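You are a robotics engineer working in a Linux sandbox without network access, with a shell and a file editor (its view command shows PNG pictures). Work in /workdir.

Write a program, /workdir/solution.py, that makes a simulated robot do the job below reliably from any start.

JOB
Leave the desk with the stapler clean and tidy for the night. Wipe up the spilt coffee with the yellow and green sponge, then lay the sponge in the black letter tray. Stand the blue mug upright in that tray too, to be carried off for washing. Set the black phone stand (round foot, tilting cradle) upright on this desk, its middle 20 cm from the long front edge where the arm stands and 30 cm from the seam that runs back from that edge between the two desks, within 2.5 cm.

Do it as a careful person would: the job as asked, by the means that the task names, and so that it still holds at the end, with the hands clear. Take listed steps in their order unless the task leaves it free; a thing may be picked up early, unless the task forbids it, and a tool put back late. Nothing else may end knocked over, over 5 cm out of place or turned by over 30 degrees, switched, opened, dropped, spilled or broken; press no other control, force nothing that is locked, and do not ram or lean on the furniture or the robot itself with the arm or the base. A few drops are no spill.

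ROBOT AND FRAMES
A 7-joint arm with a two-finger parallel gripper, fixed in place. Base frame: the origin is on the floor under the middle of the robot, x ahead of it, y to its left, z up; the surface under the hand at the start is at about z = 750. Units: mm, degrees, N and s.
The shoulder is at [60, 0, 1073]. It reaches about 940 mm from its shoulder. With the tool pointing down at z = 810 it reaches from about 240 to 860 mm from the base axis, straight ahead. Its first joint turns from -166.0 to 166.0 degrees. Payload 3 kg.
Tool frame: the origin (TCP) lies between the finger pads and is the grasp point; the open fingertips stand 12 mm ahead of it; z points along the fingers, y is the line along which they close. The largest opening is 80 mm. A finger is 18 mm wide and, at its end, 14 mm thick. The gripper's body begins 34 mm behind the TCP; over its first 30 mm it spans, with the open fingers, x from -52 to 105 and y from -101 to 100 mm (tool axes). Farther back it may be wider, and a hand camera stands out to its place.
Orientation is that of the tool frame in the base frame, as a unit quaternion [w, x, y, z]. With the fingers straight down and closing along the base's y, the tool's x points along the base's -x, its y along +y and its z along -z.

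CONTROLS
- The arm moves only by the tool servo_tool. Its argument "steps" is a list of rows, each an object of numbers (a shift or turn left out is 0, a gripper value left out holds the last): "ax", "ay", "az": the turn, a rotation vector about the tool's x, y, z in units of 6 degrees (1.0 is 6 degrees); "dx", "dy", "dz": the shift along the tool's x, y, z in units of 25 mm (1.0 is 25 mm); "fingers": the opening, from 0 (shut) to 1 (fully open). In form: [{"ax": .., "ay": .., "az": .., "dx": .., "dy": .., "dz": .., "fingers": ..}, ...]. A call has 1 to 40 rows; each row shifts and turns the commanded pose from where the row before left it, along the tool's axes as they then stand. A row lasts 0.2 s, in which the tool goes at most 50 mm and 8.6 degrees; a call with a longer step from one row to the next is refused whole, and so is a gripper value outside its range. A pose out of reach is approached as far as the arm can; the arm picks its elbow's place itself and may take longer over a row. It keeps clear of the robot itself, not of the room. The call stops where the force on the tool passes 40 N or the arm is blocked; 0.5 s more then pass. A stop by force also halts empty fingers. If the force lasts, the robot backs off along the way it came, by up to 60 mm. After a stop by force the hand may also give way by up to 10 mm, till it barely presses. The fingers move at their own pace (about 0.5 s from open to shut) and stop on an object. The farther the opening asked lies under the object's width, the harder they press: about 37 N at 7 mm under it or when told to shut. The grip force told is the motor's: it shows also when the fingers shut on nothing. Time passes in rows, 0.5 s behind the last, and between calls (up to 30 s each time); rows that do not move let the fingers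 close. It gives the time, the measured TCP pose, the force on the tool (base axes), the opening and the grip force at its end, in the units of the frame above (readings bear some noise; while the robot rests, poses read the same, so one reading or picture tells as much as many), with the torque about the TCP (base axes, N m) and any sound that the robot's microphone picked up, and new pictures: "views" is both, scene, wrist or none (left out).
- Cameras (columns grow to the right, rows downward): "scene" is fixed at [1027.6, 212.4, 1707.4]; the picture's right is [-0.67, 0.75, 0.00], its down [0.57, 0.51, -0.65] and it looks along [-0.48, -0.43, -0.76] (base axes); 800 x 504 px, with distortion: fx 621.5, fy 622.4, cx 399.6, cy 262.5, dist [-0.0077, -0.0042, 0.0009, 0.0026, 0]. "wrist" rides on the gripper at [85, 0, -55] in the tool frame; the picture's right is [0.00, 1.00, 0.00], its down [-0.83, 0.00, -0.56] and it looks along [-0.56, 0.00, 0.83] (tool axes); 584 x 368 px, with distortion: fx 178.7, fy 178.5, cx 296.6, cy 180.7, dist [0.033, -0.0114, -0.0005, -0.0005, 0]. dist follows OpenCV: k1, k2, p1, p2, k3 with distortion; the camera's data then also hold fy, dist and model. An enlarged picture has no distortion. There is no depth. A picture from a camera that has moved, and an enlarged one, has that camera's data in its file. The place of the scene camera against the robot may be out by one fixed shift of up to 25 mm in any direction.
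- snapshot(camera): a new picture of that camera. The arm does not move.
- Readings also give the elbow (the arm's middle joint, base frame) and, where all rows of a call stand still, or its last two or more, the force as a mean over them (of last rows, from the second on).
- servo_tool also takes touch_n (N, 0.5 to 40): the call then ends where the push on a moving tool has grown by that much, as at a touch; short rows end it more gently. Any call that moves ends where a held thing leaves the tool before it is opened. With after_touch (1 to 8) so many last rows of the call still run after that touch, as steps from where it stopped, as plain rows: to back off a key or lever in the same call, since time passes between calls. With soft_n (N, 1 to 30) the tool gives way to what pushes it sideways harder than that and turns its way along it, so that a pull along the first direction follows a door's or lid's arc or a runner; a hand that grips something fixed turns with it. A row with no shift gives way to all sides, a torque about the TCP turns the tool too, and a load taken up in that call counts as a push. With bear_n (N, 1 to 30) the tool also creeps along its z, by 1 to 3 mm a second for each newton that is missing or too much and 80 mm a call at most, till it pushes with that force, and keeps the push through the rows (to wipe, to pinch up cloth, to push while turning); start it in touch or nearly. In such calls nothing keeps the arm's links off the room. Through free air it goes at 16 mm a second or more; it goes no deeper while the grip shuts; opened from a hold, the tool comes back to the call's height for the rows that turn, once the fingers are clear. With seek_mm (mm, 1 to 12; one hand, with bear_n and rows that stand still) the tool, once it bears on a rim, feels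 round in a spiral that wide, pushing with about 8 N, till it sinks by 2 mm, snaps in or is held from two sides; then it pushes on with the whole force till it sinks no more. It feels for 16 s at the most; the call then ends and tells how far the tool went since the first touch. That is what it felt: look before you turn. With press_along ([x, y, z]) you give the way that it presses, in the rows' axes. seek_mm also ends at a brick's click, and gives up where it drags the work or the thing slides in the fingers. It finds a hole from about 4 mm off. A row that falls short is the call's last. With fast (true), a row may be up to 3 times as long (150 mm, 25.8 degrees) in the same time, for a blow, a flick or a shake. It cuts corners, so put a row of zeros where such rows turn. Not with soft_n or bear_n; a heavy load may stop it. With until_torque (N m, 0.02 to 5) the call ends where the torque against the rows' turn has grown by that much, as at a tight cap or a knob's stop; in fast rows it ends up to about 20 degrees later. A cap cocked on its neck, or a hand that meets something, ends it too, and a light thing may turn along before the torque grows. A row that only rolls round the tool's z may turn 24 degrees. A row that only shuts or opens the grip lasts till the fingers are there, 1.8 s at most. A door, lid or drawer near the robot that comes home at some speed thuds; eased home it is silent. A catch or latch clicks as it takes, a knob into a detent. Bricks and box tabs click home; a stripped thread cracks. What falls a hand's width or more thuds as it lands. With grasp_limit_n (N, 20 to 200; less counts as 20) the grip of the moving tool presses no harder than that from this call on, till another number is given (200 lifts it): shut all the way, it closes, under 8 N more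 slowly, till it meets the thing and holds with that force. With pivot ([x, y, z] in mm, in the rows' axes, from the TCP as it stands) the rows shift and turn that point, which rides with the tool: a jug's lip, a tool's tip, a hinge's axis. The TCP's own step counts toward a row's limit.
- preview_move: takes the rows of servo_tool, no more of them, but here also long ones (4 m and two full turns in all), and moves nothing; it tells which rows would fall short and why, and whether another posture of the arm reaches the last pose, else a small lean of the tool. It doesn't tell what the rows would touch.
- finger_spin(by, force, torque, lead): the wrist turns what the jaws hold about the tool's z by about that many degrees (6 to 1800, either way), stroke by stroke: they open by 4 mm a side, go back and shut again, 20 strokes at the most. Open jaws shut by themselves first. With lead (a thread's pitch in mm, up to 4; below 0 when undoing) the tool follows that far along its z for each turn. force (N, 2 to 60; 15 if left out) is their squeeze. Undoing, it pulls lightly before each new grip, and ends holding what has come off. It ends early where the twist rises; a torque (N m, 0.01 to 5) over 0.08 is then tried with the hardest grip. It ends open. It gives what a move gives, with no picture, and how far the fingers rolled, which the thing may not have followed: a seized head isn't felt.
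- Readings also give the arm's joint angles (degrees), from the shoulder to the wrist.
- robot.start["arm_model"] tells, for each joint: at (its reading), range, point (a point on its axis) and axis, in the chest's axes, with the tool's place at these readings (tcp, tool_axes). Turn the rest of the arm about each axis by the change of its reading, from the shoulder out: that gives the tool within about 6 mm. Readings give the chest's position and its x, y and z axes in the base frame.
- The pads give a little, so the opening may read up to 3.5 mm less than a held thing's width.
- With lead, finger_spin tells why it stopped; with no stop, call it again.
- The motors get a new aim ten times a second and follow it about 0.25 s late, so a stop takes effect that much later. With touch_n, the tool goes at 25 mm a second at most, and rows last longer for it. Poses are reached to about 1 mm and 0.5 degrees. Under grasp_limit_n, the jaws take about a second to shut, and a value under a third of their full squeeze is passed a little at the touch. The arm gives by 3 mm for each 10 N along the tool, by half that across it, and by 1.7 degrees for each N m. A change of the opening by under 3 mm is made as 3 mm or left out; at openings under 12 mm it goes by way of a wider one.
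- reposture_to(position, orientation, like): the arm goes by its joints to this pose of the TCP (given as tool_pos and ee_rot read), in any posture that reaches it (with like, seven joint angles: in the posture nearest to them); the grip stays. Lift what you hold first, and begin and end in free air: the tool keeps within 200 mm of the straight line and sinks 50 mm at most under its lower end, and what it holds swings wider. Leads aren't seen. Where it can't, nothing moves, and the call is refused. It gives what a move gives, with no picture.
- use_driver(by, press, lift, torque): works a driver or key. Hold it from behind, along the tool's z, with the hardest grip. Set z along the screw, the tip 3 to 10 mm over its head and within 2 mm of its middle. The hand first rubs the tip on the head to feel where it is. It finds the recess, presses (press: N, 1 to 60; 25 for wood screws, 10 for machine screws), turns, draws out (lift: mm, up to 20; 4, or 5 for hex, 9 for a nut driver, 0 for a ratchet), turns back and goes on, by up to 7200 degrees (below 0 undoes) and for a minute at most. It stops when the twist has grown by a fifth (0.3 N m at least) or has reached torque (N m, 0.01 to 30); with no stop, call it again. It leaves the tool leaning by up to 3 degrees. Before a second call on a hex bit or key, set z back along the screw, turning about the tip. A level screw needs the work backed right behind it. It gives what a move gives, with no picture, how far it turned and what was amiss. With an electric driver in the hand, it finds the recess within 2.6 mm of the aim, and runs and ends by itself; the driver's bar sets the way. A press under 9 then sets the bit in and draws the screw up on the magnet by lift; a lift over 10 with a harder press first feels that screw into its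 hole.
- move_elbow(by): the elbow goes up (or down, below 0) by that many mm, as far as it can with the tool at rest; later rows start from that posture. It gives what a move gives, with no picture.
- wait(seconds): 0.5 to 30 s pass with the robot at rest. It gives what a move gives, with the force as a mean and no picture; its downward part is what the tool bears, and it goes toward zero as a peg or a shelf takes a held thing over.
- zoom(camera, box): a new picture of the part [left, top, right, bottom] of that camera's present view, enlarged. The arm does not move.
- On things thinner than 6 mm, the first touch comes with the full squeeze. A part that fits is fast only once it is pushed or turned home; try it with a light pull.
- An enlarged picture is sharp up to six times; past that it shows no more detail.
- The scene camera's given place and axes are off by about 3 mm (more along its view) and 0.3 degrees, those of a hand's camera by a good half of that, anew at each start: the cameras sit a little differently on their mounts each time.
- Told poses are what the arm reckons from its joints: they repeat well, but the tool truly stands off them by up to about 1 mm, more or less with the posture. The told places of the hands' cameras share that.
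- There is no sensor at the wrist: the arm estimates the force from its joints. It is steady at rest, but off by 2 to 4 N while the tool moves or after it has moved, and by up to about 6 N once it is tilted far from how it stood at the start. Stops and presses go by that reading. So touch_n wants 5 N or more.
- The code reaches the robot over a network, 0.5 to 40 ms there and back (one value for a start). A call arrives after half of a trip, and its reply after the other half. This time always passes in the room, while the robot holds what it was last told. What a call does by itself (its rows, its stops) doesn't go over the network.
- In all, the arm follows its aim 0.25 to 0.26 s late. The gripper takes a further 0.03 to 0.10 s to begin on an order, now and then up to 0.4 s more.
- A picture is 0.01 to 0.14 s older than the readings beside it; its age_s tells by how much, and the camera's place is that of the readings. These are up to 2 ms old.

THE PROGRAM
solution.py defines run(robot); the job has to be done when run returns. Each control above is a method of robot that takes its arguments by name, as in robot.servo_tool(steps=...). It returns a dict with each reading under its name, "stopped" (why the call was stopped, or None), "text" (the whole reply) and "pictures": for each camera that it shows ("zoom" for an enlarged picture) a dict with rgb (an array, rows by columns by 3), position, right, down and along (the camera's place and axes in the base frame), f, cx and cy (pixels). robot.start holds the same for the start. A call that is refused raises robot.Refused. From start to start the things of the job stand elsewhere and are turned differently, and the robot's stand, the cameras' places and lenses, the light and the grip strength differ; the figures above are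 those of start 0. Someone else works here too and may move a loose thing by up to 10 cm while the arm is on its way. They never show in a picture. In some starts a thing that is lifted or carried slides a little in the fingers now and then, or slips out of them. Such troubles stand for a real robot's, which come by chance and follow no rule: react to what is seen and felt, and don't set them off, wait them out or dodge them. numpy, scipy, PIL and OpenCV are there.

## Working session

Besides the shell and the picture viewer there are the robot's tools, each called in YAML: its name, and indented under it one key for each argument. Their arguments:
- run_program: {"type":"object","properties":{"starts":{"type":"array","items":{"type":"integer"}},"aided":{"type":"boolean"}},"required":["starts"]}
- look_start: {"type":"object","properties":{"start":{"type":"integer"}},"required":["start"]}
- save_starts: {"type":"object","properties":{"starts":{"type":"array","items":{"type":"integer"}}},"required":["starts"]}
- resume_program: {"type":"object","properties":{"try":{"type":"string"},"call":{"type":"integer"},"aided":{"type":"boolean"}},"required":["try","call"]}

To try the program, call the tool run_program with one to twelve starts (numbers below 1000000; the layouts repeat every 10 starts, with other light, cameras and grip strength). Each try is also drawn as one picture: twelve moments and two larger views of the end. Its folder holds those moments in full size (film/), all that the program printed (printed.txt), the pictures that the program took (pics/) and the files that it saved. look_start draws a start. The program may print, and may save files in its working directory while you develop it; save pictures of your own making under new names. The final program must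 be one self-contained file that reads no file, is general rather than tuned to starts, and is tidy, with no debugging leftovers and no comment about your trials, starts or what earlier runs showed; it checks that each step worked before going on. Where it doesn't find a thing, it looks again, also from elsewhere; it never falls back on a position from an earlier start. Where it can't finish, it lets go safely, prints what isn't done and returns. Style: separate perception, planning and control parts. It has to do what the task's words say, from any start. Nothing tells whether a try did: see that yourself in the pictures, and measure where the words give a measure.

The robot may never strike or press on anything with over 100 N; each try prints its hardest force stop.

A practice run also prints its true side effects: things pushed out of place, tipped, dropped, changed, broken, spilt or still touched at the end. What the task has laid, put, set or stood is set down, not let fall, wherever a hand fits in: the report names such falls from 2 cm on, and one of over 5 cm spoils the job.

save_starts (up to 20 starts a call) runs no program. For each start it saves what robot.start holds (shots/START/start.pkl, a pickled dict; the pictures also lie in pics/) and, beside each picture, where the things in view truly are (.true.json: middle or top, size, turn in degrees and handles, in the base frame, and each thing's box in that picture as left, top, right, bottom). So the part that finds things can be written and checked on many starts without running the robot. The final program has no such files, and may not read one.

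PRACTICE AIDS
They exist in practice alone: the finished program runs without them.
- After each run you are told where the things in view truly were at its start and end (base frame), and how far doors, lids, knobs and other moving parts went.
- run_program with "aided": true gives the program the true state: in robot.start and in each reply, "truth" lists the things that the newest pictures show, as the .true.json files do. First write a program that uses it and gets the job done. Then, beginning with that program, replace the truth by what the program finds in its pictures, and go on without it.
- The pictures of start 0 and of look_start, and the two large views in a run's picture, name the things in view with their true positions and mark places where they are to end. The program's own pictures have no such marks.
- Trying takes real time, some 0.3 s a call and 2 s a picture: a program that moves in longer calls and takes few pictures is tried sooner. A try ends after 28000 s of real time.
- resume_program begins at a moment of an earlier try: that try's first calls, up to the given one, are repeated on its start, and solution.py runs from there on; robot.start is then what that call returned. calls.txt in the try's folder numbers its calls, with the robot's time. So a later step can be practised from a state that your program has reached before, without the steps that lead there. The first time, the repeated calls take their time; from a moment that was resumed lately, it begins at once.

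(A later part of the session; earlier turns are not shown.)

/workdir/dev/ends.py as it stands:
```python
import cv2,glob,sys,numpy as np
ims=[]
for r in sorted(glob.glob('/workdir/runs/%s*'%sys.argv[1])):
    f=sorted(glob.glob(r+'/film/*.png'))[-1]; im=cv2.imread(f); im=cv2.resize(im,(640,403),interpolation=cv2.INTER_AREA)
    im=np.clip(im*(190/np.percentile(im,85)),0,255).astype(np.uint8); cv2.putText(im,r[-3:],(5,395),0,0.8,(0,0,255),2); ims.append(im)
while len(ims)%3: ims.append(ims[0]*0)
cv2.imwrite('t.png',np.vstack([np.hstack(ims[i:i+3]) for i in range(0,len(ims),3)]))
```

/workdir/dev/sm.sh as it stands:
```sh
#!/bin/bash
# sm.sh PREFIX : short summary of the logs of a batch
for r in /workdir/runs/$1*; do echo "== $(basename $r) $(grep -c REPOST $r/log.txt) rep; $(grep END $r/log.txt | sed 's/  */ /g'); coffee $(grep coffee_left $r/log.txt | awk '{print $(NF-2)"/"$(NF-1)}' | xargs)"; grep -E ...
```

run_program:
  starts: [190,191,192,193,194,195,196,197,198,199]

```text
start 190: the program ran to its end; ended at 375 s after 181 calls; force stops 0; side effects: none; picture: runs/035_start190/film.png
truly, at the start (base frame, mm): sponge middle [383.0, -403.0, 766.0]; letter tray top [501.0, -749.0, 754.0], turned 90.0 degrees; mug middle [758.0, -439.0, 797.0], turned -64.0 degrees; phone stand middle [861.0, -157.0, 760.0], turned -178.0 degrees; front right desk top [590.0, -400.0, 750.0], turned -90.0 degrees
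truly, at the end (base frame, mm): sponge middle [498.0, -730.0, 770.0]; letter tray top [501.0, -749.0, 754.0], turned 90.0 degrees; mug middle [406.0, -751.0, 801.0], turned -104.0 degrees; phone stand middle [500.0, -106.0, 760.0], turned -90.0 degrees; front right desk top [590.0, -400.0, 750.0], turned -90.0 degrees; phone stand cradle middle [504.0, -104.0, 787.0], turned to 0.0 degrees (shut 0.0, open 50.0)
truly, parts that move: front right office chair backrest turns from 0 (shut) to 2 (open) degrees: -0 at the start, -0 to -0 on the way, -0 at the end; clamp jaw slides from 0 (shut) to 32 (open) mm: -0 at the start, -0 to -0 on the way, -0 at the end; stapler arm turns from 0 (shut) to 7 (open) degrees: 0 at the start, 0 to 0 on the way, 0 at the end; phone stand cradle turns from 0 (shut) to 50 (open) degrees: 0 at the start, 0 to 0.2 on the way, 0 at the end; staple magazine turns from 0 (shut) to 6 (open) degrees: -0 at the start, -0 to -0 on the way, -0 at the end; ball head camera plate turns from 0 (shut) to 120 (open) degrees: -0 at the start, -0 to -0 on the way, 0 at the end; ball head thumb screw turns from 0 (shut) to 180 (open) degrees: 0 at the start, 0 to 0 on the way, 0 at the end; front right office chair seat turns from 0 (shut) to 12 (open) degrees: -0 at the start, -0 to -0 on the way, -0 at the end
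Setback in trying to set the phone stand at its place: the phone stand has slipped out of the fingers.
The desk is clean and tidy.

start 191: the program ran to its end; ended at 328 s after 160 calls; force stops 0; side effects: none; picture: runs/035_start191/film.png
truly, at the start (base frame, mm): sponge middle [307.0, 377.0, 766.0]; letter tray top [782.0, 436.0, 754.0], turned 105.0 degrees; mug middle [473.0, 735.0, 797.0], turned -83.0 degrees; phone stand middle [259.0, 863.0, 760.0], turned 117.0 degrees; front right desk top [450.0, 590.0, 750.0], turned 0.0 degrees; stapler arm middle [176.0, 786.0, 792.0], turned to 0.0 degrees (shut 0.0, open 7.0); staple magazine middle [173.0, 786.0, 771.0], turned to -0.0 degrees (shut 0.0, open 6.0); stapler middle [174.0, 786.0, 763.0], turned 10.0 degrees
truly, at the end (base frame, mm): sponge middle [754.0, 428.0, 770.0]; letter tray top [782.0, 436.0, 754.0], turned 105.0 degrees; mug middle [671.0, 450.0, 801.0], turned -78.0 degrees; phone stand middle [151.0, 497.0, 760.0], turned -170.0 degrees; front right desk top [450.0, 590.0, 750.0], turned 0.0 degrees; phone stand cradle middle [153.0, 493.0, 787.0], turned to 0.0 degrees (shut 0.0, open 50.0)
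truly, parts that move: stapler arm turns from 0 (shut) to 7 (open) degrees: 0 at the start, 0 to 0 on the way, 0 at the end; staple magazine turns from 0 (shut) to 6 (open) degrees: -0 at the start, -0 to -0 on the way, -0 at the end; clamp jaw slides from 0 (shut) to 32 (open) mm: -0 at the start, -0 to -0 on the way, -0 at the end; phone stand cradle turns from 0 (shut) to 50 (open) degrees: 0 at the start, 0 to 0.1 on the way, 0 at the end; ball head camera plate turns from 0 (shut) to 120 (open) degrees: -0 at the start, -0 to -0 on the way, -0 at the end; ball head thumb screw turns from 0 (shut) to 180 (open) degrees: 0 at the start, 0 to 0 on the way, 0 at the end; front right office chair backrest turns from 0 (shut) to 2 (open) degrees: -0 at the start, -0 to -0 on the way, -0 at the end; front right office chair seat turns from 0 (shut) to 12 (open) degrees: -0 at the start, -0 to -0 on the way, -0 at the end
The desk is clean and tidy.

start 192: the program ran to its end; ended at 312 s after 178 calls; force stops 0; side effects: none; picture: runs/035_start192/film.png
truly, at the start (base frame, mm): sponge middle [363.0, -295.0, 766.0]; letter tray top [368.0, -584.0, 754.0], turned 172.0 degrees; mug middle [716.0, -421.0, 797.0], turned 165.0 degrees; phone stand middle [809.0, -201.0, 760.0], turned -14.0 degrees; front right desk top [540.0, -400.0, 750.0], turned -90.0 degrees; stapler arm middle [736.0, -126.0, 792.0], turned to 0.0 degrees (shut 0.0, open 7.0); staple magazine middle [736.0, -123.0, 771.0], turned to -0.0 degrees (shut 0.0, open 6.0); stapler middle [736.0, -124.0, 763.0], turned -80.0 degrees; ball head thumb screw middle [796.0, -60.0, 768.0], turned to 0.0 degrees (shut 0.0, open 180.0); camera ball head middle [793.0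, -89.0, 767.0], turned -90.0 degrees; ball head camera plate middle [817.0, -108.0, 767.0], turned to -0.0 degrees (shut 0.0, open 120.0)
truly, at the end (base frame, mm): sponge middle [388.0, -510.0, 770.0]; letter tray top [368.0, -584.0, 754.0], turned 172.0 degrees; mug middle [395.0, -609.0, 801.0], turned 143.0 degrees; phone stand middle [448.0, -103.0, 760.0], turned 90.0 degrees; front right desk top [540.0, -400.0, 750.0], turned -90.0 degrees; phone stand cradle middle [444.0, -105.0, 787.0], turned to 0.1 degrees (shut 0.0, open 50.0)
truly, parts that move: stapler arm turns from 0 (shut) to 7 (open) degrees: 0 at the start, 0 to 0 on the way, 0 at the end; staple magazine turns from 0 (shut) to 6 (open) degrees: -0 at the start, -0 to -0 on the way, -0 at the end; ball head thumb screw turns from 0 (shut) to 180 (open) degrees: 0 at the start, 0 to 0 on the way, 0 at the end; ball head camera plate turns from 0 (shut) to 120 (open) degrees: -0 at the start, -0 to -0 on the way, -0 at the end; clamp jaw slides from 0 (shut) to 32 (open) mm: -0 at the start, -0 to -0 on the way, -0 at the end; phone stand cradle turns from 0 (shut) to 50 (open) degrees: 0 at the start, 0 to 0.1 on the way, 0.1 at the end; front right office chair backrest turns from 0 (shut) to 2 (open) degrees: -0 at the start, -0 to -0 on the way, -0 at the end; front right office chair seat turns from 0 (shut) to 12 (open) degrees: -0 at the start, -0 to -0 on the way, -0 at the end
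The desk is clean and tidy.

start 193: the program ran to its end; ended at 303 s after 163 calls; force stops 0; side effects: none; picture: runs/035_start193/film.png
truly, at the start (base frame, mm): sponge middle [452.0, 367.0, 766.0]; letter tray top [713.0, 505.0, 754.0], turned -162.0 degrees; mug middle [402.0, 788.0, 797.0], turned -145.0 degrees; phone stand middle [250.0, 818.0, 760.0], turned -57.0 degrees; front right desk top [450.0, 540.0, 750.0], turned 0.0 degrees; stapler arm middle [176.0, 736.0, 792.0], turned to 0.0 degrees (shut 0.0, open 7.0); staple magazine middle [173.0, 736.0, 771.0], turned to -0.0 degrees (shut 0.0, open 6.0); stapler middle [174.0, 736.0, 763.0], turned 10.0 degrees; camera ball head middle [139.0, 793.0, 767.0], turned 0.0 degrees; phone stand cradle middle [253.0, 822.0, 787.0], turned to 0.0 degrees (shut 0.0, open 50.0); ball head thumb screw middle [110.0, 796.0, 768.0], turned to 0.0 degrees (shut 0.0, open 180.0); ball head camera plate middle [158.0, 817.0, 767.0], turned to -0.0 degrees (shut 0.0, open 120.0)
truly, at the end (base frame, mm): sponge middle [687.0, 446.0, 770.0]; letter tray top [713.0, 505.0, 754.0], turned -162.0 degrees; mug middle [674.0, 550.0, 801.0], turned -151.0 degrees; phone stand middle [152.0, 450.0, 760.0], turned 10.0 degrees; front right desk top [450.0, 540.0, 750.0], turned 0.0 degrees; phone stand cradle middle [150.0, 454.0, 787.0], turned to 0.0 degrees (shut 0.0, open 50.0)
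truly, parts that move: stapler arm turns from 0 (shut) to 7 (open) degrees: 0 at the start, 0 to 0 on the way, 0 at the end; staple magazine turns from 0 (shut) to 6 (open) degrees: -0 at the start, -0 to -0 on the way, -0 at the end; phone stand cradle turns from 0 (shut) to 50 (open) degrees: 0 at the start, 0 to 0.1 on the way, 0 at the end; ball head thumb screw turns from 0 (shut) to 180 (open) degrees: 0 at the start, 0 to 0 on the way, 0 at the end; ball head camera plate turns from 0 (shut) to 120 (open) degrees: -0 at the start, -0 to -0 on the way, -0 at the end; clamp jaw slides from 0 (shut) to 32 (open) mm: -0 at the start, -0 to -0 on the way, -0 at the end; front right office chair backrest turns from 0 (shut) to 2 (open) degrees: -0 at the start, -0 to -0 on the way, -0 at the end; front right office chair seat turns from 0 (shut) to 12 (open) degrees: -0 at the start, -0 to -0 on the way, -0 at the end
The desk is clean and tidy.

start 194: the program ran to its end; ended at 335 s after 187 calls; force stops 0; side effects: none; picture: runs/035_start194/film.png
truly, at the start (base frame, mm): sponge middle [353.0, -289.0, 766.0]; letter tray top [504.0, -770.0, 754.0], turned 85.0 degrees; mug middle [553.0, -523.0, 797.0], turned 36.0 degrees; phone stand middle [764.0, -214.0, 760.0], turned -155.0 degrees; front right desk top [490.0, -450.0, 750.0], turned -90.0 degrees; stapler arm middle [686.0, -176.0, 792.0], turned to 0.0 degrees (shut 0.0, open 7.0); staple magazine middle [686.0, -173.0, 771.0], turned to -0.0 degrees (shut 0.0, open 6.0); stapler middle [686.0, -174.0, 763.0], turned -80.0 degrees; ball head thumb screw middle [746.0, -110.0, 768.0], turned to 0.0 degrees (shut 0.0, open 180.0); camera ball head middle [743.0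, -139.0, 767.0], turned -90.0 degrees; ball head camera plate middle [767.0, -158.0, 767.0], turned to -0.0 degrees (shut 0.0, open 120.0); phone stand cradle middle [768.0, -217.0, 787.0], turned to 0.0 degrees (shut 0.0, open 50.0)
truly, at the end (base frame, mm): sponge middle [509.0, -718.0, 770.0]; letter tray top [504.0, -770.0, 754.0], turned 85.0 degrees; mug middle [427.0, -739.0, 801.0], turned -51.0 degrees; phone stand middle [401.0, -152.0, 760.0], turned -90.0 degrees; front right desk top [490.0, -450.0, 750.0], turned -90.0 degrees; phone stand cradle middle [406.0, -150.0, 787.0], turned to 0.2 degrees (shut 0.0, open 50.0)
truly, parts that move: stapler arm turns from 0 (shut) to 7 (open) degrees: 0 at the start, 0 to 0 on the way, 0 at the end; staple magazine turns from 0 (shut) to 6 (open) degrees: -0 at the start, -0 to -0 on the way, -0 at the end; ball head thumb screw turns from 0 (shut) to 180 (open) degrees: 0 at the start, 0 to 0 on the way, 0 at the end; ball head camera plate turns from 0 (shut) to 120 (open) degrees: -0 at the start, -0 to -0 on the way, -0 at the end; phone stand cradle turns from 0 (shut) to 50 (open) degrees: 0 at the start, 0 to 0.2 on the way, 0.2 at the end; clamp jaw slides from 0 (shut) to 32 (open) mm: -0 at the start, -0 to -0 on the way, -0 at the end; front right office chair backrest turns from 0 (shut) to 2 (open) degrees: -0 at the start, -0 to -0 on the way, -0 at the end; front right office chair seat turns from 0 (shut) to 12 (open) degrees: -0 at the start, -0 to -0 on the way, -0 at the end
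The desk is clean and tidy.

start 195: the program ran to its end; ended at 352 s after 175 calls; force stops 0; side effects: none; picture: runs/035_start195/film.png
truly, at the start (base frame, mm): sponge middle [479.0, 297.0, 766.0]; letter tray top [827.0, 420.0, 754.0], turned 35.0 degrees; mug middle [483.0, 725.0, 797.0], turned -54.0 degrees; phone stand middle [321.0, 828.0, 760.0], turned 180.0 degrees; front right desk top [550.0, 540.0, 750.0], turned 0.0 degrees
truly, at the end (base frame, mm): sponge middle [811.0, 410.0, 770.0]; letter tray top [827.0, 420.0, 754.0], turned 35.0 degrees; mug middle [755.0, 489.0, 801.0], turned -8.0 degrees; phone stand middle [253.0, 450.0, 760.0], turned -88.0 degrees; front right desk top [550.0, 540.0, 750.0], turned 0.0 degrees; phone stand cradle middle [257.0, 452.0, 787.0], turned to 0.1 degrees (shut 0.0, open 50.0)
truly, parts that move: front right office chair backrest turns from 0 (shut) to 2 (open) degrees: -0 at the start, -0 to -0 on the way, -0 at the end; stapler arm turns from 0 (shut) to 7 (open) degrees: 0 at the start, 0 to 0 on the way, 0 at the end; phone stand cradle turns from 0 (shut) to 50 (open) degrees: 0 at the start, 0 to 0.1 on the way, 0.1 at the end; clamp jaw slides from 0 (shut) to 32 (open) mm: -0 at the start, -0 to -0 on the way, -0 at the end; ball head camera plate turns from 0 (shut) to 120 (open) degrees: -0 at the start, -0 to -0 on the way, -0 at the end; staple magazine turns from 0 (shut) to 6 (open) degrees: -0 at the start, -0 to -0 on the way, -0 at the end; ball head thumb screw turns from 0 (shut) to 180 (open) degrees: 0 at the start, 0 to 0 on the way, 0 at the end; front right office chair seat turns from 0 (shut) to 12 (open) degrees: -0 at the start, -0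 to -0 on the way, -0 at the end
The desk is clean and tidy.

start 196: the program ran to its end; ended at 337 s after 180 calls; force stops 0; side effects: none; picture: runs/035_start196/film.png
truly, at the start (base frame, mm): sponge middle [202.0, 611.0, 766.0]; letter tray top [737.0, 490.0, 754.0], turned 103.0 degrees; mug middle [388.0, 786.0, 797.0], turned 70.0 degrees; phone stand middle [210.0, 865.0, 761.0], turned 15.0 degrees; front right desk top [450.0, 590.0, 750.0], turned 0.0 degrees
truly, at the end (base frame, mm): sponge middle [704.0, 435.0, 770.0]; letter tray top [737.0, 490.0, 754.0], turned 103.0 degrees; mug middle [649.0, 524.0, 801.0], turned 33.0 degrees; phone stand middle [152.0, 502.0, 760.0], turned 98.0 degrees; front right desk top [450.0, 590.0, 750.0], turned 0.0 degrees; phone stand cradle middle [147.0, 499.0, 787.0], turned to 1.8 degrees (shut 0.0, open 50.0)
truly, parts that move: stapler arm turns from 0 (shut) to 7 (open) degrees: 0 at the start, 0 to 0 on the way, 0 at the end; staple magazine turns from 0 (shut) to 6 (open) degrees: -0 at the start, -0 to -0 on the way, -0 at the end; phone stand cradle turns from 0 (shut) to 50 (open) degrees: -0 at the start, -0 to 1.8 on the way, 1.8 at the end; ball head camera plate turns from 0 (shut) to 120 (open) degrees: 0 at the start, 0 to 0.4 on the way, 0 at the end; clamp jaw slides from 0 (shut) to 32 (open) mm: -0 at the start, -0 to -0 on the way, -0 at the end; ball head thumb screw turns from 0 (shut) to 180 (open) degrees: 0 at the start, 0 to 0 on the way, 0 at the end; front right office chair seat turns from 0 (shut) to 12 (open) degrees: -0 at the start, -0 to -0 on the way, -0 at the end; front right office chair backrest turns from 0 (shut) to 2 (open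) degrees: -0 at the start, -0 to -0 on the way, -0 at the end
The desk is clean and tidy.

start 197: the program ran to its end; ended at 342 s after 189 calls; force stops 0; side effects: none; picture: runs/035_start197/film.png
truly, at the start (base frame, mm): sponge middle [277.0, 520.0, 766.0]; letter tray top [764.0, 513.0, 754.0], turned -127.0 degrees; mug middle [427.0, 695.0, 797.0], turned 26.0 degrees; phone stand middle [291.0, 804.0, 760.0], turned 9.0 degrees; front right desk top [500.0, 540.0, 750.0], turned 0.0 degrees; stapler arm middle [226.0, 736.0, 792.0], turned to 0.0 degrees (shut 0.0, open 7.0); staple magazine middle [223.0, 736.0, 771.0], turned to -0.0 degrees (shut 0.0, open 6.0); stapler middle [224.0, 736.0, 763.0], turned 10.0 degrees; camera ball head middle [189.0, 793.0, 767.0], turned 0.0 degrees; ball head thumb screw middle [160.0, 796.0, 768.0], turned to 0.0 degrees (shut 0.0, open 180.0)
truly, at the end (base frame, mm): sponge middle [683.0, 557.0, 770.0]; letter tray top [764.0, 513.0, 754.0], turned -127.0 degrees; mug middle [735.0, 475.0, 801.0], turned -6.0 degrees; phone stand middle [201.0, 453.0, 760.0], turned 98.0 degrees; front right desk top [500.0, 540.0, 750.0], turned 0.0 degrees; phone stand cradle middle [197.0, 451.0, 787.0], turned to 0.0 degrees (shut 0.0, open 50.0)
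truly, parts that move: stapler arm turns from 0 (shut) to 7 (open) degrees: 0 at the start, 0 to 0 on the way, 0 at the end; staple magazine turns from 0 (shut) to 6 (open) degrees: -0 at the start, -0 to -0 on the way, -0 at the end; ball head thumb screw turns from 0 (shut) to 180 (open) degrees: 0 at the start, 0 to 0 on the way, 0 at the end; phone stand cradle turns from 0 (shut) to 50 (open) degrees: 0 at the start, 0 to 0 on the way, 0 at the end; ball head camera plate turns from 0 (shut) to 120 (open) degrees: -0 at the start, -0 to -0 on the way, -0 at the end; clamp jaw slides from 0 (shut) to 32 (open) mm: -0 at the start, -0 to -0 on the way, -0 at the end; front right office chair seat turns from 0 (shut) to 12 (open) degrees: -0 at the start, -0 to -0 on the way, -0 at the end
The desk is clean and tidy.

start 198: the program ran to its end; ended at 320 s after 168 calls; force stops 0; side effects: none; picture: runs/035_start198/film.png
truly, at the start (base frame, mm): sponge middle [286.0, -315.0, 766.0]; letter tray top [385.0, -646.0, 754.0], turned -131.0 degrees; mug middle [715.0, -403.0, 797.0], turned 35.0 degrees; phone stand middle [768.0, -239.0, 760.0], turned 53.0 degrees; front right desk top [490.0, -450.0, 750.0], turned -90.0 degrees; letter tray middle [385.0, -646.0, 782.0], turned -131.0 degrees
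truly, at the end (base frame, mm): sponge middle [380.0, -626.0, 770.0]; letter tray top [385.0, -646.0, 754.0], turned -131.0 degrees; mug middle [487.0, -677.0, 801.0], turned 19.0 degrees; phone stand middle [397.0, -143.0, 760.0], turned 80.0 degrees; front right desk top [490.0, -450.0, 750.0], turned -90.0 degrees; phone stand cradle middle [392.0, -145.0, 787.0], turned to 0.0 degrees (shut 0.0, open 50.0)
truly, parts that move: phone stand cradle turns from 0 (shut) to 50 (open) degrees: 0 at the start, 0 to 0 on the way, 0 at the end; stapler arm turns from 0 (shut) to 7 (open) degrees: 0 at the start, 0 to 0 on the way, 0 at the end; staple magazine turns from 0 (shut) to 6 (open) degrees: -0 at the start, -0 to -0 on the way, -0 at the end; ball head camera plate turns from 0 (shut) to 120 (open) degrees: -0 at the start, -0 to -0 on the way, -0 at the end; ball head thumb screw turns from 0 (shut) to 180 (open) degrees: 0 at the start, 0 to 0 on the way, 0 at the end; clamp jaw slides from 0 (shut) to 32 (open) mm: -0 at the start, -0 to -0 on the way, -0 at the end; front right office chair backrest turns from 0 (shut) to 2 (open) degrees: -0 at the start, -0 to -0 on the way, -0 at the end; front right office chair seat turns from 0 (shut) to 12 (open) degrees: -0 at the start, -0 to -0 on the way, -0 at the end
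The desk is clean and tidy.

start 199: the program ran to its end; ended at 456 s after 237 calls; force stops 0; side effects: none; picture: runs/035_start199/film.png
truly, at the start (base frame, mm): sponge middle [269.0, -418.0, 766.0]; letter tray top [464.0, -814.0, 754.0], turned -48.0 degrees; mug middle [578.0, -495.0, 797.0], turned 0.0 degrees; phone stand middle [754.0, -241.0, 760.0], turned -81.0 degrees; front right desk top [490.0, -450.0, 750.0], turned -90.0 degrees; stapler arm middle [686.0, -176.0, 792.0], turned to 0.0 degrees (shut 0.0, open 7.0); staple magazine middle [686.0, -173.0, 771.0], turned to -0.0 degrees (shut 0.0, open 6.0); stapler middle [686.0, -174.0, 763.0], turned -80.0 degrees; camera ball head middle [743.0, -139.0, 767.0], turned -90.0 degrees; ball head thumb screw middle [746.0, -110.0, 768.0], turned to 0.0 degrees (shut 0.0, open 180.0); phone stand cradle middle [758.0, -238.0, 787.0], turned to 0.0 degrees (shut 0.0, open 50.0); ball head camera plate middle [767.0, -158.0, 767.0], turned to -0.0 degrees (shut 0.0, open 120.0)
truly, at the end (base frame, mm): sponge middle [427.0, -771.0, 770.0]; letter tray top [464.0, -814.0, 754.0], turned -48.0 degrees; mug middle [517.0, -711.0, 801.0], turned -33.0 degrees; phone stand middle [399.0, -154.0, 760.0], turned 129.0 degrees; front right desk top [490.0, -450.0, 750.0], turned -90.0 degrees; phone stand cradle middle [397.0, -158.0, 787.0], turned to 0.9 degrees (shut 0.0, open 50.0)
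truly, parts that move: stapler arm turns from 0 (shut) to 7 (open) degrees: 0 at the start, 0 to 0 on the way, 0 at the end; staple magazine turns from 0 (shut) to 6 (open) degrees: -0 at the start, -0 to -0 on the way, -0 at the end; ball head thumb screw turns from 0 (shut) to 180 (open) degrees: 0 at the start, 0 to 0 on the way, 0 at the end; phone stand cradle turns from 0 (shut) to 50 (open) degrees: 0 at the start, 0 to 0.9 on the way, 0.9 at the end; ball head camera plate turns from 0 (shut) to 120 (open) degrees: -0 at the start, -0 to -0 on the way, -0 at the end; front right office chair backrest turns from 0 (shut) to 2 (open) degrees: -0 at the start, -0 to -0 on the way, -0 at the end; clamp jaw slides from 0 (shut) to 32 (open) mm: -0 at the start, -0 to -0 on the way, -0 at the end; front right office chair seat turns from 0 (shut) to 12 (open) degrees: -0 at the start, -0 to -0 on the way, -0 at the end
Setback in trying to put the sponge in the tray: the tray may have been moved.
Setback in trying to set the phone stand at its place: the phone stand has slipped out of the fingers.
Setback in trying to set the phone stand at its place: the phone stand has slipped out of the fingers.
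The desk is clean and tidy.
```

```bash
cd /workdir/dev && ./sm.sh 035; grep -h find_desk /workdir/runs/035*/log.txt | sed 's/  */ /g' | cut -c1-110; python3 ends.py 035
```

```text
== 035_start190 11 rep; [181 374.6] END real 655 s; coffee 0.018/1.00 0.011/1.00
[123 270.1] !! SETBACK the phone stand has slipped out of the fingers
== 035_start191 10 rep; [160 328.4] END real 582 s; coffee 0.016/0.98 0.011/1.00
== 035_start192 20 rep; [178 312.2] END real 514 s; coffee 0.020/0.95 0.013/1.00
== 035_start193 13 rep; [163 303.0] END real 553 s; coffee 0.016/0.98 0.011/1.00
== 035_start194 26 rep; [187 334.6] END real 592 s; coffee 0.016/0.96 0.013/1.00
== 035_start195 10 rep; [175 352.0] END real 636 s; coffee 0.020/1.00 0.013/1.00
== 035_start196 8 rep; [180 337.2] END real 609 s; coffee 0.013/0.96 0.010/1.00
== 035_start197 22 rep; [189 341.9] END real 565 s; coffee 0.016/1.00 0.013/1.00
== 035_start198 16 rep; [168 319.9] END real 547 s; coffee 0.018/0.96 0.013/1.00
== 035_start199 19 rep; [237 456.4] END real 718 s; coffee 0.020/1.00 0.012/1.00
[ 86 162.9] !! SETBACK the tray may have been moved
[155 291.7] !! SETBACK the phone stand has slipped out of the fingers
[176 341.5] !! SETBACK the phone stand has slipped out of the fingers
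[ 12 12.5] find_desk (array([299.9, 196.7, 750. ]), 'yaw -0.25 depth 609.0') 0.6s
[ 14 19.6] find_desk (array([299.7, 197.2, 750. ]), 'yaw -0.15 depth 610.8') 0.8s
[ 11 12.7] find_desk (array([-148.6, 296.4, 750. ]), 'yaw 90.12 depth 609.3') 0.7s
[ 13 19.7] find_desk (array([-148.6, 296.7, 750. ]), 'yaw 90.12 depth 610.9') 0.8s
[ 12 10.1] find_desk (array([246.9, 196.2, 750. ]), 'yaw 0.04 depth 609.0') 0.7s
[ 18 21.4] find_desk (array([248. , 197.8, 750. ]), 'yaw -0.06 depth 610.2') 0.9s
[ 9 10.6] find_desk (array([-150.2, 248.5, 750. ]), 'yaw 90.04 depth 609.4') 0.7s
[ 13 18.1] find_desk (array([-150.2, 248.5, 750. ]), 'yaw 90.04 depth 609.4') 0.7s
[ 12 10.1] find_desk (array([199.3, 150.1, 750. ]), 'yaw 0.04 depth 610.6') 0.7s
[ 19 22.2] find_desk (array([199.6, 150.1, 750. ]), 'yaw 0.04 depth 612.3') 0.7s
[ 9 8.5] find_desk (array([-50.2, 249.7, 750. ]), 'yaw 90.04 depth 614.3') 0.7s
[ 11 15.3] find_desk (array([-50.2, 250.3, 750. ]), 'yaw 90.04 depth 615.6') 0.8s
[ 9 10.3] find_desk (array([-149.6, 297.8, 750. ]), 'yaw 90.31 depth 609.4') 0.6s
[ 11 15.3] find_desk (array([-151.1, 298. , 750. ]), 'yaw 90.21 depth 609.5') 0.8s
[ 9 10.3] find_desk (array([-98.7, 249.6, 750. ]), 'yaw 90.17 depth 612.1') 0.7s
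[ 13 17.5] find_desk (array([-98.7, 249.9, 750. ]), 'yaw 90.17 depth 611.8') 0.9s
[ 13 15.4] find_desk (array([198.6, 151.1, 750. ]), 'yaw -0.27 depth 610.1') 0.6s
[ 18 26.8] find_desk (array([197.9, 151.1, 750. ]), 'yaw -0.27 depth 610.8') 0.8s
[ 11 9.4] find_desk (array([200.3, 152.6, 750. ]), 'yaw -0.40 depth 608.8') 0.7s
[ 16 20.6] find_desk (array([198.7, 151. , 750. ]), 'yaw -0.30 depth 610.1') 0.7s
```

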